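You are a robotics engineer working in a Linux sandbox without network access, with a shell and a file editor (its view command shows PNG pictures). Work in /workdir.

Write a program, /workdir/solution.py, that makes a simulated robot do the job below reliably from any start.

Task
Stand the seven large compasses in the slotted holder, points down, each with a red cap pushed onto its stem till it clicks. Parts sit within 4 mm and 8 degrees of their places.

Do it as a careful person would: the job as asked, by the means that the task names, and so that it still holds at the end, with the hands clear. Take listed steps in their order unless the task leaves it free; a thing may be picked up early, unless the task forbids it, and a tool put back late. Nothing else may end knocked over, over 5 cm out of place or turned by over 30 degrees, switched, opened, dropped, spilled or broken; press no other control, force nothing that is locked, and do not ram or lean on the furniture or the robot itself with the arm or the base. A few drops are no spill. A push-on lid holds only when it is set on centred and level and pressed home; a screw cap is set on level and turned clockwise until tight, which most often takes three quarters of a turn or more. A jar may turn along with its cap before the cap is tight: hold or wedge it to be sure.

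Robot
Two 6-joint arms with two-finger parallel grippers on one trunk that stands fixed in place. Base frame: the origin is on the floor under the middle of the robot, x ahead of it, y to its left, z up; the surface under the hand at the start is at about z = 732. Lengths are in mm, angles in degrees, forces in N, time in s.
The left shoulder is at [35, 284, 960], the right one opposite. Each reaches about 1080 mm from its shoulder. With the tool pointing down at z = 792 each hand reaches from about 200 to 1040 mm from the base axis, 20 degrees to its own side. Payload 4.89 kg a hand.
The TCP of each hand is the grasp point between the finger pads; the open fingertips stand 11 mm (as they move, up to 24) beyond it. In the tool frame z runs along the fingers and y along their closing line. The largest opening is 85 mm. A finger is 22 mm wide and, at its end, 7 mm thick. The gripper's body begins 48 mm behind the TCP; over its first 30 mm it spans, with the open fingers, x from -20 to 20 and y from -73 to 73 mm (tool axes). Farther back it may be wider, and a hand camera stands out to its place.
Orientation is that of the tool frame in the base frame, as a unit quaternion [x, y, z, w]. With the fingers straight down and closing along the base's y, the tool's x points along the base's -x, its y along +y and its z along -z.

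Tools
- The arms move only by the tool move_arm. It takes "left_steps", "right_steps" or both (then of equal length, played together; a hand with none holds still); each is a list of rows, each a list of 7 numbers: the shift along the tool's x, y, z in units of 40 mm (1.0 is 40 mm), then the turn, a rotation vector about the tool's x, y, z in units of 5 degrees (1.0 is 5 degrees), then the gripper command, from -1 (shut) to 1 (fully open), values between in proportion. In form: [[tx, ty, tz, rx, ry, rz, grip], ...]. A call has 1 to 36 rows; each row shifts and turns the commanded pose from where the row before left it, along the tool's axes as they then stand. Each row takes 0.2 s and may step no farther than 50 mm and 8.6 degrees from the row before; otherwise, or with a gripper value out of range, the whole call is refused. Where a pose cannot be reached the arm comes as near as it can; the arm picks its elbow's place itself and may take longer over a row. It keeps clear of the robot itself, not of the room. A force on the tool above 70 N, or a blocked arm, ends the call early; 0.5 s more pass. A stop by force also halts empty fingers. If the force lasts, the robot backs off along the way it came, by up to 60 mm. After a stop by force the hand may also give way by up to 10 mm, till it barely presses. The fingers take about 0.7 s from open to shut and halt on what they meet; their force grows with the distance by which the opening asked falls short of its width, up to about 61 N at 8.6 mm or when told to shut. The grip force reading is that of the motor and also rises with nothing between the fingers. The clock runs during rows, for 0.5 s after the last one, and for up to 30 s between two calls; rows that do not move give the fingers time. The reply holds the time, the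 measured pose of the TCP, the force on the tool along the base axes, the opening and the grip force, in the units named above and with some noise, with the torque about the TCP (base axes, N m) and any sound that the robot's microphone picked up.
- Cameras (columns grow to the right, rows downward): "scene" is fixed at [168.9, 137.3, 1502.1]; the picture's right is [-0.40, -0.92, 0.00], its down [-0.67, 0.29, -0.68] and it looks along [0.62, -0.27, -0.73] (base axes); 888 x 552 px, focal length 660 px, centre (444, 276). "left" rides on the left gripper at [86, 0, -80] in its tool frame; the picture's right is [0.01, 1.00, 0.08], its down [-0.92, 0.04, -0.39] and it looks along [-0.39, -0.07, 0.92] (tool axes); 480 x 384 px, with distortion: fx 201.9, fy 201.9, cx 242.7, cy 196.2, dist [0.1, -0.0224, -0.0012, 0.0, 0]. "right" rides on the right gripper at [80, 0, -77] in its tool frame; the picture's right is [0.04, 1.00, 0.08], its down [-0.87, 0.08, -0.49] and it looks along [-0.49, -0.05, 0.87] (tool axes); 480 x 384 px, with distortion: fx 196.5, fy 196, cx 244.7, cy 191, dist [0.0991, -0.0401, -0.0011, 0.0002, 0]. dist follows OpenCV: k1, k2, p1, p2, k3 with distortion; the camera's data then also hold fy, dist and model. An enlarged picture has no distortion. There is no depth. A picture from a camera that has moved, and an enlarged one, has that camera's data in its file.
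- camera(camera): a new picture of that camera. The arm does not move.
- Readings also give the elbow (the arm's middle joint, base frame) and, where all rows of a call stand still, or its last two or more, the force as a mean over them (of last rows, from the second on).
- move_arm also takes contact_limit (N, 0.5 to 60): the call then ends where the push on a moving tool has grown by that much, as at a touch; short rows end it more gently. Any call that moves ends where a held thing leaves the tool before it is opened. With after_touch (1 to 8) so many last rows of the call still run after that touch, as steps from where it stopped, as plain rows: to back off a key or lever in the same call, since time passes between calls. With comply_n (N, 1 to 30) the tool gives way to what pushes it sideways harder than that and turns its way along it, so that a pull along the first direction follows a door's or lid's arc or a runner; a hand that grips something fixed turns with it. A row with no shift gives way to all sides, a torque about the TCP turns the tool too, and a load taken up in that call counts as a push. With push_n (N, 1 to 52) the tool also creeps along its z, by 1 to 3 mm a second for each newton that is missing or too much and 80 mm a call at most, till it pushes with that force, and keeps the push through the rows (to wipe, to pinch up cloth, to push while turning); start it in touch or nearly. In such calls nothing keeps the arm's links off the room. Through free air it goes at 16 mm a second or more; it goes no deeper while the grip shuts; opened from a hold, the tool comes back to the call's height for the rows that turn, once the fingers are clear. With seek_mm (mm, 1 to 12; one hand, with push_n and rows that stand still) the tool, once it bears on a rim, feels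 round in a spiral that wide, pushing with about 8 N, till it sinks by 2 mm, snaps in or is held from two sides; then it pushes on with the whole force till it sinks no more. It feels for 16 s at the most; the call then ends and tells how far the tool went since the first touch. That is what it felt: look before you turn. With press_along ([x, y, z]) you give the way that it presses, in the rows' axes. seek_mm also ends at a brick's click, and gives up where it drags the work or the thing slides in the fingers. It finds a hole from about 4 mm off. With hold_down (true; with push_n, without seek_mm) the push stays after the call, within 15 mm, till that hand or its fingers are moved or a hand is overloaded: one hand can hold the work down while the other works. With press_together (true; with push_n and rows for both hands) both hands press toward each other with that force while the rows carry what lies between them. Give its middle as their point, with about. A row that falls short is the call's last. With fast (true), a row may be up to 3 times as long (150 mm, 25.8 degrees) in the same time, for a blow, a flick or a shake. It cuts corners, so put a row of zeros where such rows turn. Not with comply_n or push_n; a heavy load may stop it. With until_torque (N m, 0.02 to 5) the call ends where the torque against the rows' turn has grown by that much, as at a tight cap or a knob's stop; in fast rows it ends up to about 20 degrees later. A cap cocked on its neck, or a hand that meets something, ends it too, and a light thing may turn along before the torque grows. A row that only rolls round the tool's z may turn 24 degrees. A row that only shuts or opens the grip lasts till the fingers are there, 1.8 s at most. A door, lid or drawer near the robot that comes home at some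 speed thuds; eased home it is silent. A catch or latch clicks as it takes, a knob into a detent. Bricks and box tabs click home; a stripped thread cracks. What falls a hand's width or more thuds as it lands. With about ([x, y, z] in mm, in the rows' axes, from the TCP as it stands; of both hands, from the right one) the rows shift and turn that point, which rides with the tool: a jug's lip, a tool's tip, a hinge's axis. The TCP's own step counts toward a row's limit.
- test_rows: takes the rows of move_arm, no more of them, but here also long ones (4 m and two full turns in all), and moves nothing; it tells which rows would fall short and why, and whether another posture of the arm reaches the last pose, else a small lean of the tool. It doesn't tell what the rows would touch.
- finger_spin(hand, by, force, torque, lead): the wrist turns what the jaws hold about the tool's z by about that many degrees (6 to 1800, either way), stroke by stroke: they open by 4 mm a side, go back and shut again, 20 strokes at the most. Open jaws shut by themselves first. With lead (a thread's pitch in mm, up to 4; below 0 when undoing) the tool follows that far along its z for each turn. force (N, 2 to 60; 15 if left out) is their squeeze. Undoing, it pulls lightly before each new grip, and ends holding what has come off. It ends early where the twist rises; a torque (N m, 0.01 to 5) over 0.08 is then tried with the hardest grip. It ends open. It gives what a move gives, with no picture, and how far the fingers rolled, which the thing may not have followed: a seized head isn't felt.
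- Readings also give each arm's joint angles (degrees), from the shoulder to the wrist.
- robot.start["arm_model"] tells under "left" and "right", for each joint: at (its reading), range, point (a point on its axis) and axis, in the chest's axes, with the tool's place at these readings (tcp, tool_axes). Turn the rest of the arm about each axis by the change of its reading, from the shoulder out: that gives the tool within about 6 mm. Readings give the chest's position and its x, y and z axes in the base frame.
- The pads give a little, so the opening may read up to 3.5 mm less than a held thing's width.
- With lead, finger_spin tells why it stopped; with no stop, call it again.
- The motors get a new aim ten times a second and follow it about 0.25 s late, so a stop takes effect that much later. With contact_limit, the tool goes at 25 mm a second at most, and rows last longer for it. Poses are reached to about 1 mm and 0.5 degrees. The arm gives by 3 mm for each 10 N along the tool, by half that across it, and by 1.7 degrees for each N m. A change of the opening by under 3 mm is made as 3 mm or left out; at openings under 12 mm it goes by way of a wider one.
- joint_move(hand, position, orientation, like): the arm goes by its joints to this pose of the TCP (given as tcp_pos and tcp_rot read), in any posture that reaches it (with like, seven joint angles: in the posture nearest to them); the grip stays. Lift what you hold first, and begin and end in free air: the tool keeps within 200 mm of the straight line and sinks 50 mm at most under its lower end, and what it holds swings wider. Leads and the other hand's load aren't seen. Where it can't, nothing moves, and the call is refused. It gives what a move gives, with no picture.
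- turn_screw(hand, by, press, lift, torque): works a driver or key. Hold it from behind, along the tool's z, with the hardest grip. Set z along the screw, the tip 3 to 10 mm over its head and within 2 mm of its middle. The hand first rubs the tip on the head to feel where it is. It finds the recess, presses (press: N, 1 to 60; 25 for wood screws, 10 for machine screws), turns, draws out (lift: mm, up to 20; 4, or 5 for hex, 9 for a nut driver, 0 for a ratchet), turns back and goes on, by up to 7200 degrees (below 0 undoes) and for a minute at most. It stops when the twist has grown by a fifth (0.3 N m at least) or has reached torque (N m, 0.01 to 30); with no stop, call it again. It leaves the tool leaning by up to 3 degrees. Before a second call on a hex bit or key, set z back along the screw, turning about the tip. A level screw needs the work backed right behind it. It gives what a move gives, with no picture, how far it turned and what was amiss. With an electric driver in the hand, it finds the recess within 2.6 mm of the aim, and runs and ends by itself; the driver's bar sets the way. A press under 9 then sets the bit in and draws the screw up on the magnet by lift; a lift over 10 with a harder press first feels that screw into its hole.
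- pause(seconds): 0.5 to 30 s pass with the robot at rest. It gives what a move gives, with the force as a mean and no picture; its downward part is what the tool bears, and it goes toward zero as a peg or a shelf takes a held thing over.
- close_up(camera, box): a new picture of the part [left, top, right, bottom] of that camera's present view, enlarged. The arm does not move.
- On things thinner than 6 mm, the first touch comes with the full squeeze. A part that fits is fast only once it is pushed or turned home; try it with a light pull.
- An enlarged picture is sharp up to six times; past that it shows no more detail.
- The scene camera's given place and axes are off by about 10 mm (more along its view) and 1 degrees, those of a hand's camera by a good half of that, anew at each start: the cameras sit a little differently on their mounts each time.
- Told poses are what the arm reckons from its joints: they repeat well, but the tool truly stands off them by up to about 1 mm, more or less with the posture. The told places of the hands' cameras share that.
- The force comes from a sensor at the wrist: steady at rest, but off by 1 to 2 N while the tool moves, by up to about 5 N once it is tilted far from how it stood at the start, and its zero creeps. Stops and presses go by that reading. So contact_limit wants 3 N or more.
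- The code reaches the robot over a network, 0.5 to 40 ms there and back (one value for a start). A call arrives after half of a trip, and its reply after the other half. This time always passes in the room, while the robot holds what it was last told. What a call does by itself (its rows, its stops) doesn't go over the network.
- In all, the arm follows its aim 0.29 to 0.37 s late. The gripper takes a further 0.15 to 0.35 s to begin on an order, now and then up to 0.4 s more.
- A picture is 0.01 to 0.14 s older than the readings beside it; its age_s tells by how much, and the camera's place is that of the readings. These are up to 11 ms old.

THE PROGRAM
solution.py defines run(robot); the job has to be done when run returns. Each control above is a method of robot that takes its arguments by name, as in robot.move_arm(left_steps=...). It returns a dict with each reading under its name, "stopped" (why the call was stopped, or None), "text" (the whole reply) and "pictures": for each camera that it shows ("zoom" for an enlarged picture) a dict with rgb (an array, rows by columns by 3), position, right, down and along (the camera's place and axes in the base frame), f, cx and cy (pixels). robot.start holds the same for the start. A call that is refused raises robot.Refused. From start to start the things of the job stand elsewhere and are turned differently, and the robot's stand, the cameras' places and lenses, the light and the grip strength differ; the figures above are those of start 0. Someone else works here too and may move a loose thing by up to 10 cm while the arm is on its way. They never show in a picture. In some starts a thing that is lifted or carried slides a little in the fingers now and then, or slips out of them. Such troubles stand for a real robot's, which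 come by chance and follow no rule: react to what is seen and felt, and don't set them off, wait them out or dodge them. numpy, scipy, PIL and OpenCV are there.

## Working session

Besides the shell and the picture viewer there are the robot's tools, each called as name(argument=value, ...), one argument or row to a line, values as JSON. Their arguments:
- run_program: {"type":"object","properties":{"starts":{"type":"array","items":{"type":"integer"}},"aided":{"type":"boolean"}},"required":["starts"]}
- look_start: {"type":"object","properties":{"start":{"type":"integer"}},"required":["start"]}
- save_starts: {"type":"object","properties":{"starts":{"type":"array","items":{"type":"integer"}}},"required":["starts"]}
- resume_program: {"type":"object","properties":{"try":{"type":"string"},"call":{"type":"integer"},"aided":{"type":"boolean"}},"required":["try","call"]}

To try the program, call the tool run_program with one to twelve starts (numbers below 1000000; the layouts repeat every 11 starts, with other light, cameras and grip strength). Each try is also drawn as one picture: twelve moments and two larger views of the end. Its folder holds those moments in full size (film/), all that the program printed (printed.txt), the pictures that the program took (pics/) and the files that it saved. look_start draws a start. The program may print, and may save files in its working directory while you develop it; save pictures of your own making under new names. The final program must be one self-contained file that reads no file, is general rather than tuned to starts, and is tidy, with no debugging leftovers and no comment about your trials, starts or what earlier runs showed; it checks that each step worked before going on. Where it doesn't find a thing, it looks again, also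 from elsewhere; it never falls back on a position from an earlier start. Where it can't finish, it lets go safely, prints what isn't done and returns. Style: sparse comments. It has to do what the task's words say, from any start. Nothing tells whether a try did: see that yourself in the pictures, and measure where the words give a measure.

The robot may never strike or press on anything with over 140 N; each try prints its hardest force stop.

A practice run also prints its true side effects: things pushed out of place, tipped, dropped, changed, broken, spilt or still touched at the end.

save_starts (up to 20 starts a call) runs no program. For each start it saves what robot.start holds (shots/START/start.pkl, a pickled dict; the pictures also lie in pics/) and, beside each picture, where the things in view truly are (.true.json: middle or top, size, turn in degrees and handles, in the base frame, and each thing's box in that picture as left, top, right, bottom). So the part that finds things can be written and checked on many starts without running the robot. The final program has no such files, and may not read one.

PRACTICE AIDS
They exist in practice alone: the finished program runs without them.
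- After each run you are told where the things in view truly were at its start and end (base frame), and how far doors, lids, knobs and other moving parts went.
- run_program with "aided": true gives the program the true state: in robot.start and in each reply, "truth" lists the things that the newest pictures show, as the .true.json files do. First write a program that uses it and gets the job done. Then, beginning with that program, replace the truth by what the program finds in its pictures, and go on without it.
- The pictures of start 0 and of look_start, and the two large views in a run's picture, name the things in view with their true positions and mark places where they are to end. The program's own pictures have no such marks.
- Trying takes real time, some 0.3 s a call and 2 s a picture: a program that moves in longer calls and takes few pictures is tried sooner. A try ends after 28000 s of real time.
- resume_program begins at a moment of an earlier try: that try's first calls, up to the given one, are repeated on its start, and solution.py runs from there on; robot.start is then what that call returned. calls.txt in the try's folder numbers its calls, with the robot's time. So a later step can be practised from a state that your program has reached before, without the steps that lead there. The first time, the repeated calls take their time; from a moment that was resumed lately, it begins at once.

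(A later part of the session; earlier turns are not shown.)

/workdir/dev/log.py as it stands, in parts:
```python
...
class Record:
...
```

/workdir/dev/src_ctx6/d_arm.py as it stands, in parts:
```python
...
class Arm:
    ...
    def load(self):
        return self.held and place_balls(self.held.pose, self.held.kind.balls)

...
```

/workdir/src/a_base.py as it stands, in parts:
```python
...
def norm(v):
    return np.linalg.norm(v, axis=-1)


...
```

```bash
cd /workdir; cat src/f_job.py
```

```text
# ---------------------------------------------------------------- the job

class Setback(Exception):
    """A step did not work out; the job looks again and goes on from what it finds."""


class Job:
    def __init__(self, robot):
        self.robot = robot
        readings = dict(robot.start)
        self.arms = [Arm(robot, name, readings) for name in ("right", "left")]
        self.scene = Eye(robot, "scene")
        self.eyes = [self.scene] + [arm.eye for arm in self.arms]
        self.room = Room()
        self.planner, self.wary = (Planner(self.room, self.arms, margin) for margin in (0, 3))
        self.capped, self.clicked, self.askew, self.squared = np.zeros((4, COUNT), bool)
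        self.things, self.overview, self.tried, self.trail = [], [], [], []

    # ---- moving

    def other(self, arm):
        return self.arms[arm is self.arms[0]]

    def checked(self, arm, reply):
        if arm.held and arm.width < 2.5:
            raise Setback("the thing left the fingers")
        if reply["stopped"]:
            raise Setback(reply["stopped"])
        return reply

    def apart(self, arm, poses):
        """Whether the arm stays well clear of the other one at these poses."""
        return all(q is not None and ball_gap(arm.balls(q), self.other(arm).balls()) > 42 for q in map(arm.chain.solve, poses))

    def reach(self, arm, goal, *then):
        """Go to the goal if there is a clear way and the other arm is clear of the poses that follow; tells if it got there."""
        way = self.apart(arm, then) and self.room.route(arm, goal, self.other(arm).balls())
        if not way:
            return False
        self.trail.append((arm, arm.pose))
        self.checked(arm, arm.sweep(way, goal))
        off = untwist(inv(arm.pose) @ goal)
        return norm(off[:3]) < 6 and norm(off[3:]) < 3

    def travel(self, arm, goal, *then):
        """Go to the goal; the arms make way for each other, or go back as they came, if they have to."""
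        moves = [(a, T) for a in (self.other(arm), arm) for T in a.parks] + self.trail[:-7:-1]
        while not self.reach(arm, goal, *then):
            made = next((move for move in moves if self.reach(*move)), None)
            if made is None:
                raise Setback("no clear way")
            moves = [move for move in moves if move is not made]

    def correct(self, arm, goal):
        """Go straight to a pose near by."""
        if not self.planner.rate(arm, [goal], arm.span):
            raise Setback("the place can't be reached with this hold")
        self.checked(arm, arm.line(goal, 5, 2.5))

    def vantage(self, arm, places, target, sights=None):
        """Take the camera to the first of the places that it can reach and that has a clear sight; tells if it did."""
        avoid = self.other(arm).balls()
        sights = np.reshape(target if sights is None else sights, (-1, 3))
        for place in places:
            if norm(place - arm.chain.base) > 1150 or any(s(place, sights).any() for s in self.room.screens(sights[0])):
                continue
            for T, q in arm.aims(place, target)[:5]:
                if self.room.gap(arm, q, arm.span) > TRAVEL_GAP and ball_gap(arm.balls(q), avoid) > 50:
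                    if self.reach(arm, T):
                        return True
        return False

    # ---- looking

    def screens(self, eye, target=np.zeros(3)):
        return [s for arm in self.arms for s in arm.screens(eye)] + self.room.screens(target)

    def wide(self, eye):
        view = eye.wide()
        view.screens = self.screens(view.eye)
        return view

    def close_ups(self, points, margin, eyes=None, sights=None):
        """Enlarged pictures of the points from those cameras that now have a good part of the sights in view."""
        views = []
        sights = np.reshape(points if sights is None else sights, (-1, 3))
        for eye in eyes or self.eyes:
            preview = eye.preview()
            preview.screens = self.screens(preview.eye, sights[0])
            if np.mean(preview.sees(sights, 6) & ~preview.hidden(sights)) > 0.4 and preview.scale(sights[0]) > 0.25:
                views.append(eye.zoom(points, margin))
                views[-1].screens = preview.screens
        return views

    def tour(self, arm, stops):
        views = []
        for place, target, yaw in stops:
            z = unit(target - place)
            T = frame(place, z, np.cross(heading(yaw), z)) @ turn(EX, -12) @ inv(arm.eye.bracket)
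            if self.reach(arm, T):
                views.append(self.wide(arm.eye))
        self.travel(arm, arm.home)
        return views + [self.wide(arm.eye)]

    def look_round(self, attempt=0):
        """Wide pictures from all cameras; each attempt takes them from other places."""
        random = np.random.default_rng(attempt)
        views = []
        for arm in self.arms:
            side = np.array([1, np.sign(arm.chain.base[1]), 1])
            ground = self.room.table * UP
            views += self.tour(arm, [(side * place + ground + min(attempt, 1) * random.uniform(-60, 60, 3) * [1, 1, 0.3],
                                      side * [*target, 0] + ground, side[1] * yaw) for place, target, yaw in TOUR])
        return views + [self.wide(self.scene)]

    def get_bearings(self):
        for arm in self.arms:
            self.checked(arm, arm.shift(max(0, arm.home[2, 3] - arm.pose[2, 3]) * UP))
        self.travel(self.arms[1], self.arms[1].home)
        views = []
        for attempt in range(3):
            views += self.look_round(attempt)
            for eye in self.eyes:
                balance(eye, [v for v in views if v.camera is eye], TABLE_GUESS)
            table, tracks = calibrate(views, TABLE_GUESS)
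            if table is None:
                continue
            score, holder = find_holder(views, table)
            log("cal", table, len(tracks), score, [untwist(e.mount) for e in self.eyes])
            if score < 0.02:
                continue
            front = np.mean([t[0][2] for _, t in tracks], 0) - holder[:3, 3]
            holder = holder @ turn(UP, 180 * (front @ holder[:3, 1] < 0))
            leaflet = find_leaflet(views, holder)
            self.room.furnish(holder, leaflet)
            holder = self.measure_holder()
            if holder is not None:
                self.room.furnish(holder, leaflet)
                for view in views:
                    view.screens.append(self.room.scenery.hide)
                self.overview = views
                log("holder", holder[:3, 3], holder[:3, 0], holder[2, 3] - table)
                return True
            self.room.__init__()
        return False

    def face(self, point, rise, distance):
        """Take the nearer hand's camera in front of that point of the holder; gives that camera."""
        arm = min(self.arms, key=lambda a: norm(point - a.chain.base))
        ways = [self.room.holder[:3, :3] @ heading(90 + a, rise) for a in (0, 30, -30, 60, -60)]
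        self.vantage(arm, [point + way * distance for way in ways], point)
        return arm.eye

    def measure_holder(self):
        holder = self.room.holder
        slots = apply(holder, np.outer(SLOT_X, EX) + UP)
        views = [v for half in (slots[:3], slots[-3:]) for v in self.close_ups(half, 16, [self.scene])]
        for half in (slots[:3], slots[-3:]):
            views += self.close_ups(half, 16, [self.face(half[1], 55, 230)])
        for view in views:
            view.screens.remove(self.room.scenery.hide)
        for reach in (5, 2):
            holder, shares = fit(SLOTS, holder, views, [5, 5, 5, 0.01, 0.01, 2], reach)
        log("holder fit", shares, [v.shift for v in views])
        return holder if np.sum(shares > 0.6) >= 2 else None

    def guesses(self, kind, middle, tilted=False):
        yaws = range(0, 360 if kind is COMPASSES or tilted else 180, 15 if tilted or kind is CAPS else 6)
        pitches = (-60, -30, -12, 12, 30, 60, 85) if kind is COMPASSES else (25, 55, 90)
        rolls = (0, 45, 90, 135) if kind is COMPASSES else (0,)
        return [lying(kind, middle, *angles) for angles in itertools.product(yaws, *((pitches, rolls) if tilted else ()))]

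    def settle(self, kind, T, views, rise=4.0):
        """Fit a loose thing, tilting it only if that fits clearly better; gives its pose (or None) and how well it fits."""
        fits = []
        for tilt in (0.5, 12):
            for view in views:
                view.shift = np.zeros(3)
            if kind is COMPASSES:
                found, shares = fit_compass(T, views, [4, 4, 4, tilt, 5, 2 * tilt])
            else:
                found, shares = fit(CAP, T, views, [4, max(rise, tilt / 3), 4, tilt, 15, 0.01])
            shares = shares[~np.isnan(shares)]
            log("  settle", kind.name, found[:3, 3], found[:3, 2], shares)
            fits.append((found, shares.mean() if len(shares) else 0, [view.shift for view in views]))
            if fits[0][1] > 0.9:
                break
        found, share, shifts = fits[-1] if fits[-1][1] > fits[0][1] + 0.08 else fits[0]
        for view, shift in zip(views, shifts):
            view.shift = shift
        return (found, share) if share > 0.55 else (None, 0)

    def loose(self, kind):
        return [t for t in self.things if t.kind is kind]

    def take_stock(self, kind, wanted):
        """Find that many loose things of that kind: patches on which the wide views agree, then close-ups of each."""
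        self.things = [t for t in self.things if t.kind is not kind]
        for point in agreed_spots(self.overview, kind.tone, self.room) if wanted else ():
            known = self.loose(kind)
            if len(known) < wanted and all(norm(t.middle - point) > (20 if kind is COMPASSES else 8) for t in known):
                self.identify(kind, point, 14 if kind is COMPASSES else 8)
        log("stock", kind.name, [t.middle.round() for t in self.loose(kind)])

    def identify(self, kind, point, radius):
        """Note the thing that lies within that radius of the point, if close-ups show one."""
        thing = None
        margin = radius + (60 if kind is COMPASSES else 17)
        sights = point + 4 * UP
        views = self.close_ups(point, margin, sights=sights)
        for arm in sorted(self.arms, key=lambda a: norm(point - a.chain.base)) * 2:
            if len(views) >= 2 and max(angle(views[0].eye - point, v.eye - point) for v in views) > 20:
                break
            places = [point + heading(a, e) * 260 for e in (65, 45) for a in range(0, 360, 45)]
            places = [p for p in places if all(angle(p - point, v.eye - point) > 25 for v in views)]
            if self.vantage(arm, sorted(places, key=lambda p: norm(p - arm.pose[:3, 3])), point, sights):
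                views += self.close_ups(point, margin, [arm.eye], sights)
        taken = [t.pose for t in self.loose(kind)]
        best = 0
        for tilted in (False, True) if views else ():
            T, scores = locate(kind.shape, self.guesses(kind, point, tilted), views, radius, [15, 15, 8], taken)
            T, share = self.settle(kind, T, views) if scores.max() > 0.55 else (None, 0)
            if share > best + 0.05:
                thing, best = Thing(kind, T, views), share
            if best > 0.75:
                break
        if thing and all(norm(t.middle - thing.middle) > 7 for t in self.loose(kind)):
            self.things.append(thing)

    def refresh(self, thing):
        """Look at the thing again with all cameras; a Setback if it is no longer about where it was."""
        kind = thing.kind
        sights = np.array([thing.ends[0], thing.middle]) + 5 * UP
        views = self.close_ups([thing.ends[0], 2 * thing.middle - thing.ends[0]], 18, sights=sights)
        taken = [t.pose for t in self.loose(kind) if t is not thing]
        T, scores = locate(kind.shape, [thing.pose], views, 5, [5, 5, 0.3], taken) if views else (None, np.zeros(1))
        views = [view for view, score in zip(views, scores) if score > 0.5]
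        T = self.settle(kind, T, views, 0.4)[0] if scores.max() > 0.55 else None
        if T is None:
            raise Setback(f"the {kind.name} is no longer where it was")
        thing.pose, thing.views = T, views

    def inspect(self, slot):
        """Note whether a compass stands in the slot, whether it is square with it, and whether it wears a cap."""
        seat = self.room.seat(slot)
        views = self.close_ups(apply(seat, np.outer([-55, -35, -10, 10], UP)), 12)
        if not views:
            return
        head, scores = locate(HEAD[2:], [seat], views, 6, [4, 4, 4])
        head, shares = fit(HEAD[2:], head, views, [3, 3, 3, 3, 3, 0.5])
        self.room.filled[slot] = np.any((scores > 0.55) & (shares > 0.45))
        head = head @ turn(UP, rivet_spin(head, views))
        self.askew[slot] = self.room.filled[slot] and abs(untwist(inv(seat) @ head)[5]) > (7 if self.squared[slot] else 4)
        log("  inspect", slot, [v.camera.name[0] for v in views], scores, shares, untwist(inv(seat) @ head), "true", true_yaw(self, slot))
        T, scores = locate(CAP, [head @ pose(p=[0, 0, CAPS.rest + z]) for z in range(0, 19, 3)], views, 2, [1, 1, 1])
        T, shares = fit(CAP, T, views, [1, 1, 3, 2, 2, 0.01])
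        self.capped[slot] = self.room.filled[slot] and np.any((scores > 0.55) & (shares > 0.45))
        self.clicked[slot] &= self.capped[slot] and T[2, 3] - head[2, 3] < CAPS.rest + 2.5
        log("    cap", scores, shares, untwist(inv(head) @ T), self.room.filled[slot], self.capped[slot], self.clicked[slot])
        keep(views, [(HEAD[2:], head), (CAP, T)])

    def inspect_holder(self):
        for slot in range(COUNT):
            self.face(self.room.seat(slot)[:3, 3], 25, 280)
            self.inspect(slot)

    # ---- handling

    def relief(self, thing):
        return Relief(thing, [t for t in self.things if t is not thing], self.room.table)

    def grasps(self, thing, styles):
        """Grasps of those styles, the best first; those like one that was tried on it in vain cost more."""
        grasps = self.wary.grasps(thing, self.relief(thing), styles)
        for place, tool in self.tried:
            for grasp in grasps if norm(place - thing.middle) < 6 else ():
                grasp.cost += 3 + 8 * np.exp(-(norm(untwist(inv(tool) @ grasp.tool)[3:]) / 18) ** 2)
        return sorted(grasps, key=lambda g: g.cost)

    def take(self, thing, grasp, lift=14.0):
        """Pick the thing up; False if, seen from close by, it wants another grasp."""
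        arm, kind = grasp.arm, thing.kind
        self.tried.append((thing.middle, grasp.tool))
        arm.jaws(grasp.opening)
        self.travel(arm, grasp.ready, grasp.tool)
        self.refresh(thing)
        again = self.planner.grasps(thing, self.relief(thing), [grasp.style], [arm])
        if not again or norm(untwist(inv(grasp.tool) @ again[0].tool)[3:]) > 20:
            return False
        grasp = again[0]
        if grasp.opening != arm.opening:
            arm.jaws(grasp.opening)
< truncated lines 295-482 >
...S.hover))
            arm.exit = []
        raise Setback("the compass does not go into its slot")

    # ---- caps

    def read_mouth(self, cap):
        """Turn the cap's pose so that its mouth is toward -z, if its last pictures tell which end is open."""
        for view in cap.views:
            T, (share,) = fit(CAP, cap.pose, [view], [1, 1, 1, 1, 1, 0.01], 1.5)
            end, facing, hole = mouth_evidence(T, view)
            if share > 0.7 and (hole > 0.25 and facing > 0.3 or hole < 0.06 and facing > 0.55):
                cap.mouth -= end * (2 if hole > 0.25 else -1)
        if cap.mouth < 0:
            cap.pose, cap.mouth = cap.pose @ turn(EX, 180), -cap.mouth
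        return cap.mouth > 0

    def find_mouth(self, cap):
        """Look into the cap's ends from ever other places till it is clear which of them is open; tells if it is."""
        tried = []
        for arm in sorted(self.arms, key=lambda a: norm(cap.middle - a.chain.base)) * 2:
            if cap.mouth or self.read_mouth(cap):
                return True
            ways = [heading(a, e) for a in range(0, 360, 15) for e in (35, 45, 55, 75)]
            ways = [w for w in ways if abs(w @ cap.pose[:3, 2]) > 0.5 and all(angle(w, t) > 25 for t in tried)]
            places = [cap.middle + w * d for w in ways for d in (200, 270, 340)]
            eye = arm.eye.preview().eye
            places.sort(key=lambda p: norm(p - eye) + norm(p - cap.middle) - 2500 * min(0.75, abs(unit(p - cap.middle) @ cap.pose[:3, 2])))
            if self.vantage(arm, places, cap.middle, cap.ends + 2 * UP):
                tried.append(arm.eye.preview().eye - cap.middle)
                self.refresh(cap)
        return self.read_mouth(cap)

    def sight_cap(self, arm, slot):
        """Correct the hold of the cap over its stem, from cameras that are each first set on that stem."""
        arm.held.pose, stem = gripped(arm.held.pose), self.room.seat(slot)
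        T = arm.pose @ arm.held.pose
        sights = [*apply(stem, np.outer([-14, -3], UP)), mouth(T)]
        views = self.close_ups([apply(stem, -34 * UP), apply(T, 5 * UP)], 10, sights=sights)
        views = [view for view in views if anchor(HEAD, stem, view, 7)]
        if views:
            stem, _ = fit(HEAD, stem, views, [0.01, 0.01, 0.01, 1, 1, 4], 1.5)
            stem, shares = fit(HEAD[:2], stem, views, [0.01] * 6, 0.7)
            log("  stem", [v.camera.name[0] for v in views], shares, untwist(inv(self.room.seat(slot)) @ stem)[3:], [v.shift for v in views])
            views = [v for v, share in zip(views, shares) if share > 0.5]
        for view in views:
            view.slack = 0.02

        def refine(T):
            T, shares = fit(CAP, T, views, [2, 3, 3, 6, 0.01, 0.01])
            for own in (v for v in views if v.camera is arm.eye):
                T = T @ pose(p=rim_offset(T, own) * EX)
                T, shares = fit(CAP, T, views, [0.01, 3, 3, 6, 0.01, 0.01], 1.5)
            return T, shares

        arm.held.pose = inv(arm.pose) @ self.find_held(arm, views, refine)
        keep(views, [(HEAD, stem), (CAP, arm.pose @ arm.held.pose)])

    def hook(self, arm, slot, aside):
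        """Hang the tilted cap's rim over the stem, draw the stem to the end of its play and right the cap; tells if it went on."""
        top, R = self.room.seat(slot)[:3, 3], upright(arm.pose @ arm.held.pose)[:3, :3]
        hold = arm.held.pose
        from_mouth = pose(p=CAP_LENGTH / 2 * UP) @ inv(hold)

        def at(out, z=-2, tilt=HOOK_TILT):
            across = np.cross(UP, way)
            return pose(turn(across, tilt)[:3, :3] @ R, top + out * way + aside * across + z * UP) @ from_mouth

        for way in np.array([-EY, EX, -EX, EY]) @ self.room.holder[:3, :3].T:
            poses = [at(2), at(4 - HOOK_REACH), at(0, -4, 0)]
            rating = self.apart(arm, poses) and self.planner.rate(arm, poses, arm.span)
            if rating and not np.delete(rating[1] & self.room.filled, slot).any():
                break
        else:
            raise Setback("no room to tilt the cap")
        self.checked(arm, arm.line(at(2, 2), 4, 4))
        free, out, play = arm.force, -6.5, abs(way @ self.room.holder[:3, :3]) @ STEM_PLAY
        arm.exit = [at(0, 10, 0)]
        self.checked(arm, arm.steer([arm.pose, at(2), at(out)]))
        while out > -HOOK_REACH and (arm.force - free) @ way < HOOK_FORCE and (top - mouth(arm.pose @ hold)) @ way < play:
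            self.checked(arm, arm.steer([at(out), at(out - 1.5)]))
            out -= 1.5
        log("  drag", way @ self.room.holder[:3, :3], aside, out, (mouth(arm.pose @ hold) - top) @ self.room.holder[:3, :3], arm.force - free)
        self.checked(arm, arm.steer([at(out), at(out + 3, -3, 5), at(0, -4, 0)]))
        log("  hook", (mouth(arm.pose @ hold) - top) @ self.room.holder[:3, :3], arm.force - free)
        return self.press(arm, slot, hold, free)

    def press(self, arm, slot, hold, free):
        """Push the cap down till it clicks, then ease off; tells if it is on the stem.

        Only the last few millimetres take force, so a cap that goes on resisting higher up has missed the stem.
        """
        top, stuck = self.room.seat(slot)[2, 3], 0
        for _ in range(30):
            height, force = mouth(arm.pose @ hold)[2] - top, (arm.force - free)[2]
            on = self.capped[slot] or self.clicked[slot] or height < -12
            stuck += force > 7 and not on
            self.clicked[slot] |= self.capped[slot] and force > PRESS_FORCE
            if self.clicked[slot] or force > PRESS_FORCE or height < -23 or stuck > 2 * (height < -2.5):
                break
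            reply = self.checked(arm, arm.nudge(-np.clip((PRESS_FORCE + 5 - force) / 7, 1, 3 if on or force < 7 else 2) * UP))
            self.clicked[slot] = "snap" in reply["text"]
            log("   press", height, arm.force - free, arm.width)
        while (arm.force - free)[2] > 4:
            self.checked(arm, arm.nudge(max(1, (arm.force - free)[2] / 5) * UP))
        return on

    def cap_on(self, arm, slot):
        """Push the held cap onto the stem in that slot."""
        self.bring(arm, CAPS, arm.held.pose, slot)
        hover = self.room.seat(slot)[:3, 3] + CAPS.hover * UP
        asides, holds = itertools.cycle((0, 0.9, -0.9, 0, 1.8, -1.8)), []
        for _ in range(12):
            self.sight_cap(arm, slot)
            T = arm.pose @ arm.held.pose
            log("  off", T[:3, 3] - hover, angle(T[:3, 2], UP))
            if holds and norm((mouth(arm.held.pose) - mouth(holds[0]))[::2]) > 3.5:
                raise Setback("the cap has shifted in the fingers")
            if norm(T[:3, 3] - hover) < 3 and angle(T[:3, 2], UP) < 4:
                holds.append(arm.held.pose)
                if self.hook(arm, slot, next(asides)):
                    self.capped[slot] = True
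                    self.release(arm)
                    return self.inspect(slot)
                self.withdraw(arm)
            else:
                self.correct(arm, pose(upright(T)[:3, :3], hover) @ inv(arm.held.pose))
        raise Setback("the cap does not go onto its stem")

    def press_home(self, slot):
        """Press a cap that has not clicked from above, with the shut fingers."""
        ways = [(seating[0] + (90 - lean) / 20, arm, hold) for lean in (90, 65, 45) for hold in [under_fingers(lean)]
                for arm in self.arms for seating in self.planner.seatings(arm, CAPS, hold, slot)[:1]]
        if not ways:
            raise Setback("a cap can't be reached to press it home")
        _, arm, hold = min(ways, key=lambda way: way[0])
        arm.jaws(0)
        self.bring(arm, CAPS, hold, slot)
        arm.exit = [arm.pose]
        self.press(arm, slot, hold, arm.force)
        self.withdraw(arm)
        self.inspect(slot)

    def square_up(self, slot):
        """Turn a compass square with its slot by pinching the flat faces of its head from above, if a hand reaches there."""
        opening, ways = 28, []
        for arm, yaw, lean in itertools.product(self.arms, (0, 180), range(-24, 25, 8)):
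            head = self.room.seat(slot) @ pose(p=-42 * UP) @ turn(UP, yaw) @ turn(EY, 180 + lean)
            tool, above = (head @ pose(p=(out - fingertip(12)) * UP) for out in (5, -60))
            rating = self.planner.rate(arm, [tool, above], opening)
            if rating and not np.delete(rating[1], slot).any():
                ways.append((rating[0] + abs(lean) / 10, arm, tool, above))
        self.squared[slot] = True
        if not ways:
            return
        _, arm, tool, above = min(ways, key=lambda way: way[0])
        arm.jaws(opening)
        self.travel(arm, above, tool)
        arm.exit = [above]
        self.checked(arm, arm.line(tool, 3, contact_limit=4))
        arm.jaws(9)
        log("square", slot, arm.name, arm.width, arm.force)
        arm.jaws(opening)
        self.withdraw(arm)

    # ---- the whole

    def wanting(self, kind):
        """The slots that are ready for a thing of that kind."""
        return np.flatnonzero(~self.room.filled if kind is COMPASSES else self.room.filled & ~self.capped)

    def steps(self, thing):
        """The ways to fit the thing; if there is no straight one, those by way of a better place on the table."""
        kind, slots = thing.kind, self.wanting(thing.kind)
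        grasps = self.grasps(thing, kind.fitting) if kind is COMPASSES or self.find_mouth(thing) else []
        handy = [slot for slot in slots if kind is CAPS or self.wary.handy(slot)]
        return self.wary.fittings(thing, [g for g in grasps[:24] if g.cost < 20], slots) or [
            Step(thing, grasp, slot, grasp.cost + 10, indices(grasp.crowded), False)
            for grasp in self.grasps(thing, kind.moving + kind.fitting)[:40] for slot in handy]

    def pass_on(self, slots):
        """Move a standing compass, which can be taken from any side, on to one of the slots; tells if there was a way."""
        filled = self.room.filled
        for source in filter(self.wary.handy, np.flatnonzero(filled & ~self.capped) if slots else ()):
            compass, filled[source] = Thing(COMPASSES, self.room.seat(source)), False
            grasps = [g for g in self.grasps(compass, COMPASSES.fitting)
                      if self.wary.seatings(g.arm, COMPASSES, inv(g.tool) @ compass.pose, source)]
            step, filled[source] = first_step(self.wary.fittings(compass, grasps, slots)), True
            if step:
                log("PASS", source, step.slot, step.grasp.arm.name, step.grasp.style, step.cost)
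                step.grasp.arm.jaws(step.grasp.opening)
                self.travel(step.grasp.arm, step.grasp.ready, moved(step.grasp.tool, COMPASSES.hover * UP))
                filled[source] = False
                if not self.take(compass, step.grasp, COMPASSES.hover):
                    raise Setback("no room for the fingers")
                self.stand(step.grasp.arm, step.slot)
                return True
        return False

    def fit_one(self, kind):
        """Bring a thing of that kind to its place, or nearer to it; tells if there was a way to try."""
        steps = [step for thing in self.loose(kind) for step in self.steps(thing)]
        unserved = set(self.wanting(kind)) - {step.slot for step in steps}
        if kind is COMPASSES and self.pass_on([slot for slot in unserved if not self.wary.handy(slot)]):
            return True
        step = first_step(steps)
        if step is None:
            return False
        arm = step.grasp.arm
        log("PLAN" if step.direct else "MOVE", step.thing.middle, arm.name, step.grasp.style, step.grasp.cost, step.cost, "slot", step.slot)
        if self.take(step.thing, step.grasp):
            if step.direct:
                slots = [s for s in (step.slot, *self.wanting(kind)) if self.planner.seatings(arm, kind, arm.held.pose, s)]
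                (self.stand if kind is COMPASSES else self.cap_on)(arm, slots[0] if slots else step.slot)
                self.tried.pop()
            else:
                self.put_down(arm)
        return True

    def progress(self):
        return self.room.filled.sum() + self.capped.sum() + self.clicked.sum()

    def work(self, idle):
        """Go on step by step till all caps are on or several steps in a row have brought nothing.

        The caps wait for the last compass, unless that has been sought in vain for some rounds.
        """
        filled, history = self.room.filled, []
        self.take_stock(COMPASSES, np.sum(~filled))
        self.take_stock(CAPS, np.sum(~self.capped))
        while not self.clicked.all() and history.count(self.progress()) < 4:
            history.append(self.progress())
            self.room.litter = LITTER_HEIGHT - 10 * filled.all()
            if np.any(self.capped & ~self.clicked):
                self.press_home(np.argmax(self.capped & ~self.clicked))
            elif not (self.fit_one(COMPASSES) or (filled.all() or idle > 2) and self.fit_one(CAPS)):
                raise Setback("no part is found that can be taken")

    def clear_hands(self):
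        for arm in self.arms:
            if arm.held and arm.width < 2.5:
                arm.held = None
            self.withdraw(arm)
        for arm in sorted(self.arms, key=lambda a: a.held is not None):
            if arm.held:
                self.put_down(arm)
            self.travel(arm, arm.home)
            arm.jaws(OPEN)

    def run(self):
        if not self.get_bearings():
            return print("Not done: the holder was not found; nothing was touched.")
        best, idle, trouble = 0, 0, "the last steps brought no progress"
        for attempt in itertools.count():
            try:
                if attempt:
                    self.clear_hands()
                    self.inspect_holder()
                    self.clear_hands()
                if np.all(self.clicked & ~self.askew) or idle > PATIENCE:
                    break
                if self.clicked.all():
                    for slot in np.flatnonzero(self.askew):
                        self.square_up(slot)
                else:
                    self.overview = self.look_round(idle) if attempt else self.overview
                    self.work(idle)
            except (Setback, self.robot.Refused) as setback:
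                trouble = setback
                log("SETBACK", setback, [f.name for f in traceback.extract_tb(setback.__traceback__)])
                if idle > PATIENCE + 2:
                    break
            best, idle = max(best, self.progress()), 0 if self.progress() > best else idle + 1
        if np.all(self.clicked & ~self.askew):
            print("Done: seven compasses stand in the holder, each with its cap clicked on.")
        else:
            print(f"Not done: {np.sum(~self.room.filled)} slots are empty, {np.sum(~self.clicked)} caps are not clicked on "
                  f"and {np.sum(self.askew)} compasses stand askew ({trouble}).")


def run(robot):
    Job(robot).run()
```

```bash
cd /workdir; sed -n 293,484p src/f_job.py
```

```text
        if grasp.opening != arm.opening:
            arm.jaws(grasp.opening)
        offset = -next((v.shift for v in thing.views if v.camera is arm.eye), np.zeros(3))
        sight = unit(thing.middle - arm.eye.preview().eye)
        offset -= sight * (sight @ offset)
        tool = moved(grasp.tool, offset)
        above = moved(tool, -(grasp.depth + 9) * grasp.inward)
        arm.exit = [grasp.ready]
        self.checked(arm, arm.line(above, 10))
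        arm.exit = [above, grasp.ready]
        feel = 3.0 if kind is CAPS and grasp.depth < 6 else 0.0
        near, free = moved(tool, -4 * grasp.inward), arm.force
        reply = arm.follow(straight(above, near, 2, 2) + straight(near, moved(tool, feel * grasp.inward), 0.7, 2), contact_limit=3.5)
        depth = grasp.depth + (arm.pose[:3, 3] - tool[:3, 3]) @ grasp.inward
        log("take", kind.name, arm.name, grasp.style, grasp.opening, "depth", grasp.depth, depth, bool(reply["stopped"]), arm.force, offset)
        if depth < grasp.depth - 5:
            raise Setback("the fingers met something")
        if reply["stopped"] and (arm.force - free)[2] > 1.5:
            arm.nudge(UP)
        arm.jaws(0)
        hold = inv(moved(arm.pose, -offset)) @ thing.pose
        hold[1, 3] = 0
        low, high = (6, 24) if kind is CAPS and grasp.style[2] is not None else (kind.width - 2.2, kind.width + 1.6)
        log("  width", arm.width, arm.force)
        if not low < arm.width < high:
            arm.jaws(grasp.opening)
            raise Setback(f"the fingers missed the {kind.name}")
        arm.held = Held(kind, hold, arm.pose)
        self.things = [t for t in self.things if t is not thing]
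        lifted = moved(arm.pose, lift * UP)
        arm.exit = [lifted, moved(lifted, -30 * tool[:3, 2])]
        self.withdraw(arm)
        if kind is COMPASSES:
            self.glance(arm)
        return True

    def withdraw(self, arm):
        """Back out of a tight place by the way that was noted for it."""
        way, arm.exit = [arm.pose] + arm.exit, []
        if len(way) > 1:
            self.checked(arm, arm.follow(through(way, 6, 4)))

    def release(self, arm):
        arm.held = None
        arm.jaws(arm.span + 12)
        arm.exit = [moved(arm.pose, -22 * arm.pose[:3, 2] + 12 * UP)]
        self.withdraw(arm)

    def find_held(self, arm, views, refine, witnesses=1):
        """The held thing's pose; if the views don't show it as it was held, it is sought as it may have slid."""
        kind = arm.held.kind
        for swings, radius in (((0,), 6), (sorted(range(-70, 71, 5), key=abs), 12)) if views else ():
            guesses = [arm.pose @ swung(arm.held.pose, a) for a in swings]
            T, scores = locate(kind.shape, guesses, views, radius, [radius / 2] * 3, doubts=np.abs(swings) / 1000)
            T, shares = refine(T)
            log("  held", [v.camera.name[0] for v in views], scores, shares, untwist(inv(arm.pose @ arm.held.pose) @ T))
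            if np.sum(shares > 0.6) >= min(witnesses, len(views)):
                return T
            keep(views, [(kind.solid, T)])
        raise Setback(f"the {kind.name} in the fingers does not show clearly")

    def glance(self, arm):
        """See whether a compass has swung in the fingers."""
        side = np.sign(arm.held.pose[0, 2])
        points = apply(arm.pose, [(0, 0, 20), (-60 * side, 0, 30), (0, 0, 85)])
        eyes = [eye for eye in self.eyes if (eye is arm.eye) == (side < 0)]
        views = self.close_ups(points, 16, eyes, apply(arm.pose @ arm.held.pose, -35 * UP))
        if views:
            hold = inv(arm.pose) @ self.find_held(arm, views, lambda T: fit(HEAD, T, views, [2, 2, 4, 6, 4, 8]))
            if angle(hold[:3, 2], arm.held.pose[:3, 2]) > 9:
                arm.held.pose = hold

    def put_down(self, arm):
        """Lay what the hand holds on a bare part of the table, where it can be taken well; else where it came from."""
        held = arm.held
        spots = bare_spots(self.overview, self.room, self.things)
        tools = itertools.chain(itertools.islice(self.wary.layings(arm, spots, self.wanting(held.kind)), 12), [held.source])
        self.reach(self.other(arm), self.other(arm).home)
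        tool = next((T for T in tools if self.reach(arm, moved(T, 42 * UP))), None)
        if tool is None:
            raise Setback(f"no place to lay the {held.kind.name}")
        arm.exit = [arm.pose]
        arm.follow(straight(arm.pose, moved(tool, 5 * UP), 3, 2) + straight(moved(tool, 5 * UP), moved(tool, -2 * UP), 0.7, 2),
                   contact_limit=3.5)
        point = Thing(held.kind, arm.pose @ held.pose).middle
        log("put down", point, arm.pose[2, 3] - tool[2, 3], tool is held.source)
        self.release(arm)
        self.identify(held.kind, point, 25)

    def posts(self, arm, sights):
        """Tool poses, each with its camera's place and the arm's spheres, from which the sights can be watched."""
        target = sights.mean(0)
        found = [(arm.pose, arm.eye.preview().eye, arm.balls())] if arm.eye.preview().sees(sights, 30).all() else []
        for a, e, distance in itertools.product((*range(0, 60, 8), *range(60, 121, 15), *range(124, 181, 8)), (0, 12, 28), (240, 330, 440)):
            place = target + self.room.holder[:3, :3] @ heading(a, e) * distance
            for T, q in arm.aims(place, target)[:5] if norm(place - arm.chain.base) < 1150 else ():
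                if arm.eye.preview(T).sees(sights, 30).all() and self.room.gap(arm, q, arm.span) > TRAVEL_GAP:
                    found.append((T, place, arm.balls(q)))
                    break
        return found

    def bring(self, arm, kind, hold, slot):
        """Carry the thing to just over its place, with the free hand's camera watching from the side.

        Gives the thing's pose when it is home.
        """
        watcher, top = self.other(arm), self.room.seat(slot)[:3, 3]
        sights = top + np.outer((-HEAD_LENGTH + 1, -20, 50, 75) if kind is COMPASSES else (-24, -2, 11, 13), UP)
        others = self.room.standing(top).hide
        if watcher.opening < OPEN:
            watcher.jaws(OPEN)
        posts = [post for post in self.posts(watcher, sights) if kind is COMPASSES or not others(post[1], 2 * sights - post[1]).any()]
        plans = []
        for cost, _, home in self.planner.seatings(arm, kind, hold, slot):
            tool = home @ inv(hold)
            near = moved(tool, (kind.hover - kind.rest) * UP)
            poses = [tool, near] + [self.planner.tilted(home) @ inv(hold)] * (kind is CAPS)
            swept = np.vstack([arm.balls(q) for q in map(arm.chain.solve, poses) if q is not None])
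            screens = arm.screens(np.zeros(3), near, round(kind.width)) + [others]
            front = top + 3 * unit(flat(tool[:3, 2])) + np.outer(range(12, 31, 2), UP)
            lines = [unit(top - arm.eye.preview(near).eye) * (2 if kind is CAPS else 0.3)]
            scene = self.scene.preview().eye
            if not any(s(scene, sights).any() for s in screens):
                lines.append(0.5 * unit(top - scene))
            plans.append((cost + min(uncertainty(lines), 50), home, None))
            for T, place, balls in posts:
                if not any(s(place, sights).any() for s in screens) and ball_gap(balls, swept) > 50:
                    line = unit(top - place) * 250 * norm(flat(top - place)) / norm(top - place) ** 2
                    covered = np.mean(np.any([s(place, front) for s in screens], 0))
                    moves = norm(T[:3, 3] - watcher.pose[:3, 3]) > 1
                    plans.append((cost + uncertainty([*lines, line]) + 3 * covered + moves, home, T))
        if not plans:
            raise Setback("the place can't be reached with this hold")
        plans.sort(key=lambda plan: plan[0])
        home = plans[0][1]
        self.travel(arm, moved(home, (kind.hover - kind.rest) * UP) @ inv(hold), home @ inv(hold))
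        for cost, _, T in [plan for plan in plans if plan[1] is home][:8]:
            if T is None or norm(T[:3, 3] - watcher.pose[:3, 3]) < 1 or self.reach(watcher, T):
                break
        log("bring", cost, plans[0][0], len(posts), len(plans), watcher.eye.preview().eye - top, arm.pose[:3, 2])
        return home

    # ---- compasses

    def sight_compass(self, arm, slot):
        """Correct the hold of the compass over its slot, from all cameras, each checked against the slots it sees."""
        mouth = apply(self.room.holder, [SLOT_X[slot], 0, 1])
        line = apply(arm.pose @ arm.held.pose, np.outer([-20, -50, -90, -140], UP))
        views = self.close_ups([*line, mouth], 14, [e for e in self.eyes if e is not arm.eye])
        for view in views:
            if fit(SLOTS, self.room.holder, [view], [0.01] * 6)[1][0] > 0.5:
                view.slack = 0.05
            else:
                view.shift = np.zeros(3)
        views += self.close_ups(line, 14, [arm.eye], line[:2])

        def refine(T):
            for _ in range(2):
                T, shares = fit_compass(T, views, [3, 3, 3, 5, 5, 0.1])
                T = T @ turn(UP, rivet_spin(T, views[-1:]))
            return T, shares

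        arm.held.pose = inv(arm.pose) @ self.find_held(arm, views, refine, 2)

    def stand(self, arm, slot):
        """Put the held compass into the slot."""
        home = self.bring(arm, COMPASSES, arm.held.pose, slot)
        entry = COMPASS_LENGTH - HEAD_LENGTH

        def at(height):
            return moved(home, height * UP) @ inv(arm.held.pose)

        for attempt in range(8):
            self.sight_compass(arm, slot)
            off = inv(moved(home, COMPASSES.hover * UP)) @ arm.pose @ arm.held.pose
            log("  off", apply(off, -145 * UP)[:2], untwist(off))
            if max(norm(apply(off, -145 * UP)[:2]), norm(untwist(off)[3:] * [1, 1, 0.6])) < 1.5 + 0.2 * attempt:
                arm.exit = [at(COMPASSES.hover)]
                self.checked(arm, arm.line(at(entry + 3), 5, 2))
                way = straight(at(entry + 3), at(entry - 25), 1.2, 2), straight(at(entry - 25), at(5), 4, 2) + straight(at(5), at(-2), 0.8, 2)
                for poses in way:
                    if arm.follow(poses, contact_limit=3.5 + 0.2 * attempt)["stopped"]:
                        break
                height = arm.pose[2, 3] - at(0)[2, 3]
                log("  down", height, arm.force)
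                if height < 3.5 or arm.width < 2.5:
                    self.room.filled[slot] = True
                    self.release(arm)
                    return self.inspect(slot)
            self.correct(arm, at(COMPASSES.hover))
            arm.exit = []
        raise Setback("the compass does not go into its slot")
```

```bash
cd /workdir; awk '{n=substr($1,2)+0} n>=470 && n<=640' runs/034_start20002/log.txt | grep -v -e inspect -e '    cap' -e press | cut -c1-170 | head -80; grep stock runs/034_start20002/log.txt
```

```text
c470 880s put down [440 -40.45 743] -0.40 False
c475 886s   settle cap [439 -41.00 743] [0.03 1.00 -0.00] [0.96 0.95]
c478 889s   settle cap [439 -42.07 743] [0.04 1.00 0.00] [0.92 1.00]
c478 889s PLAN [439 -42.07 743] right [38 0 None] 2.58 2.79 slot 5
c481 896s   settle cap [440 -40.66 743] [0.03 1.00 0.00] [0.94]
c483 900s take cap right [38 0 None] 20 depth 4.00 1.95 True [0.70 -1.70 1.10] [0.01 -0.02 0.00]
c484 901s   width 8.80 [0.40 -1.20 0.90]
c487 920s bring 4.43 4.43 92 27 [-316 93.31 -0.85] [-0.01 -0.79 -0.62]
c489 920s   stem [r l] [0.79 0.77] [0.10 0.02 -2.06] [[0.19 -0.39 -0.92] [0.32 0.93 0.18]]
c489 920s   held [r l] [0.77 0.65] [0.93 1.00] [-0.14 1.22 -0.27 -0.25 -0.00 0.00]
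c489 920s   off [-0.44 -0.85 -1.93] 0.08
c495 931s   drag [-0.00 -1.00 -0.00] 0 -12.50 [0.66 7.60 -0.60] [-0.90 -11.20 2.70]
c496 934s   hook [-0.18 0.25 -3.82] [-0.20 -0.30 0.30]
c502 940s    TEXT [heard: snap]
c510 947s SETBACK no part is found that can be taken [run w work]
c553 1022s stock compass []
c556 1022s   settle cap [631 -258 746] [0.14 0.99 -0.00] [1.00 0.86 0.87]
c556 1022s stock cap [[631 -258 746]]
c556 1022s PLAN [631 -258 746] right [38 0 None] 2.98 3.61 slot 6
c560 1030s   settle cap [630 -258 746] [0.38 0.93 0.00] [0.80 0.45]
c560 1030s   settle cap [630 -257 747] [0.36 0.91 0.21] [0.94 0.31]
c560 1030s SETBACK no part is found that can be taken [run w work]
c599 1090s stock compass []
c602 1090s   settle cap [631 -259 746] [0.14 0.99 -0.00] [1.00 0.88 0.87]
c602 1090s stock cap [[631 -259 746]]
c602 1090s PLAN [631 -259 746] right [48 0 None] 12.80 12.80 slot 6
c607 1099s   settle cap [630 -258 746] [0.37 0.93 -0.00] [0.59 0.97 0.59]
c607 1099s   settle cap [630 -258 748] [0.37 0.80 -0.47] [1.00 0.91 0.93]
c607 1099s MOVE [630 -258 748] right [40 25 0] 19.16 29.16 slot 6
c610 1103s   settle cap [630 -258 748] [0.37 0.80 -0.47] [0.97]
c613 1109s take cap right [40 25 0] 20 depth 0.50 0.49 True [0.10 -1.50 1.10] [0.11 0.04 0.03]
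c614 1111s   width 8.80 [0.40 -1.60 1.30]
c618 1125s put down [669 -182 744] -0.26 False
c623 1128s   settle cap [670 -184 744] [1.00 -0.01 -0.00] [0.94 0.97 0.98]
c627 1132s   settle cap [670 -184 744] [1.00 -0.02 -0.01] [0.80 0.96 0.98]
c627 1132s MOVE [670 -184 744] right [0 0 270] 2.00 12.00 slot 6
c632 1139s   settle cap [669 -183 744] [-1.00 0.01 0.01] [0.98 0.76 0.98]
c634 1144s take cap right [0 0 270] 32 depth 4.00 3.95 True [0.50 -1.10 1.40] [-0.28 0.31 -0.16]
c635 1146s   width 20.90 [1.50 -1.10 3.70]
c639 1159s put down [689 -186 744] 0.10 False
c49 79s stock compass [[987 -155 759] [855 -160 759] [946 -161 759] [815 -151 760] [770 -129 759] [901 -154 758] [1025 -175 754]]
c65 88s stock cap [[534 -96.00 743] [675 -37.00 744] [614 -58.00 743] [630 -258 747] [528 -51.00 743] [695 -91.00 743] [524 -345 744]]
c553 1022s stock compass []
c556 1022s stock cap [[631 -258 746]]
c599 1090s stock compass []
c602 1090s stock cap [[631 -259 746]]
```

```bash
cd /workdir; awk '{n=substr($1,2)+0} n>=639' runs/034_start20002/log.txt | grep -v -e inspect -e '    cap' -e press | cut -c1-170 | head -30; cat > /tmp/v.py <<'E'
exec(open('/workdir/dev/lib.py').read())
r=Record('034_start20002')
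from PIL import Image
ns=[n for n in sorted(r.files) if 554<=n<=560 or 600<=n<=610]
print([(n,r.calls[n][1]) for n in ns])
ims=[np.array(Image.open(r.files[n]).convert('RGB').resize((400,300))) for n in ns]
while len(ims)%4: ims.append(ims[0]*0)
Image.fromarray(np.vstack([np.hstack(ims[i:i+4]) for i in range(0,len(ims),4)])).save('/tmp/m1.png')
T=pickle.load(open('runs/034_start20002/truth.pkl','rb'))
for n in sorted(T):
    if n in (554,555,556,558,559,560,600,601,602,605,606,607,610):
        print(n,[(t['name'],t['centre'],t.get('yaw')) for t in T[n] if norm(np.array(t['centre'])[:2]-[630,-258])<15])
E
python /tmp/v.py
```

```text
c639 1159s put down [689 -186 744] 0.10 False
c643 1162s   settle cap [684 -185 743] [-0.86 0.51 0.00] [0.93 0.98]
c643 1162s PLAN [684 -185 743] right [38 0 None] 2.52 3.15 slot 6
c648 1174s   settle cap [684 -185 743] [-0.87 0.50 -0.00] [0.99 0.97]
c650 1179s take cap right [38 0 None] 20 depth 4.00 1.96 True [0.20 -1.80 2.50] [0.27 0.39 0.02]
c651 1181s   width 8.40 [0.20 -1.80 1.70]
c655 1200s bring 5.71 5.71 89 11 [-301 137 0.47] [-0.00 -0.79 -0.62]
c657 1200s   stem [r l] [0.79 0.82] [0.03 0.13 -2.91] [[0.18 -0.14 -1.05] [0.60 1.00 0.06]]
c657 1200s   held [r l] [0.77 0.59] [1.00 1.00] [-0.94 1.54 -0.38 -1.92 -0.00 -0.00]
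c657 1200s   off [-0.35 0.94 -0.83] 1.77
c661 1208s   drag [-0.00 -1.00 -0.00] 0 -9.50 [0.29 8.24 -0.29] [-1.60 -4.30 2.10]
c662 1211s   hook [0.56 0.78 -3.80] [0.00 -0.30 -0.20]
c667 1216s    TEXT [heard: snap]
c694 1259s real 1054
[(554, 'scene'), (555, 'right'), (556, 'left'), (559, 'right'), (560, 'left'), (600, 'scene'), (601, 'right'), (602, 'left'), (605, 'scene'), (606, 'right'), (607, 'left'), (610, 'right')]
554 [('red cap', [629.0, -257.0, 747.0], 122.0)]
555 [('red cap', [629.0, -257.0, 747.0], 122.0)]
556 [('red cap', [629.0, -257.0, 747.0], 122.0)]
558 [('red cap', [629.0, -257.0, 747.0], 122.0)]
559 [('red cap', [629.0, -257.0, 747.0], 122.0)]
560 [('red cap', [629.0, -257.0, 747.0], 122.0)]
600 [('red cap', [629.0, -257.0, 747.0], 122.0)]
601 [('red cap', [629.0, -257.0, 747.0], 122.0)]
602 [('red cap', [629.0, -257.0, 747.0], 122.0)]
605 [('red cap', [629.0, -257.0, 747.0], 122.0)]
606 [('red cap', [629.0, -257.0, 747.0], 122.0)]
607 [('red cap', [629.0, -257.0, 747.0], 122.0)]
610 [('red cap', [629.0, -257.0, 747.0], 122.0)]
```

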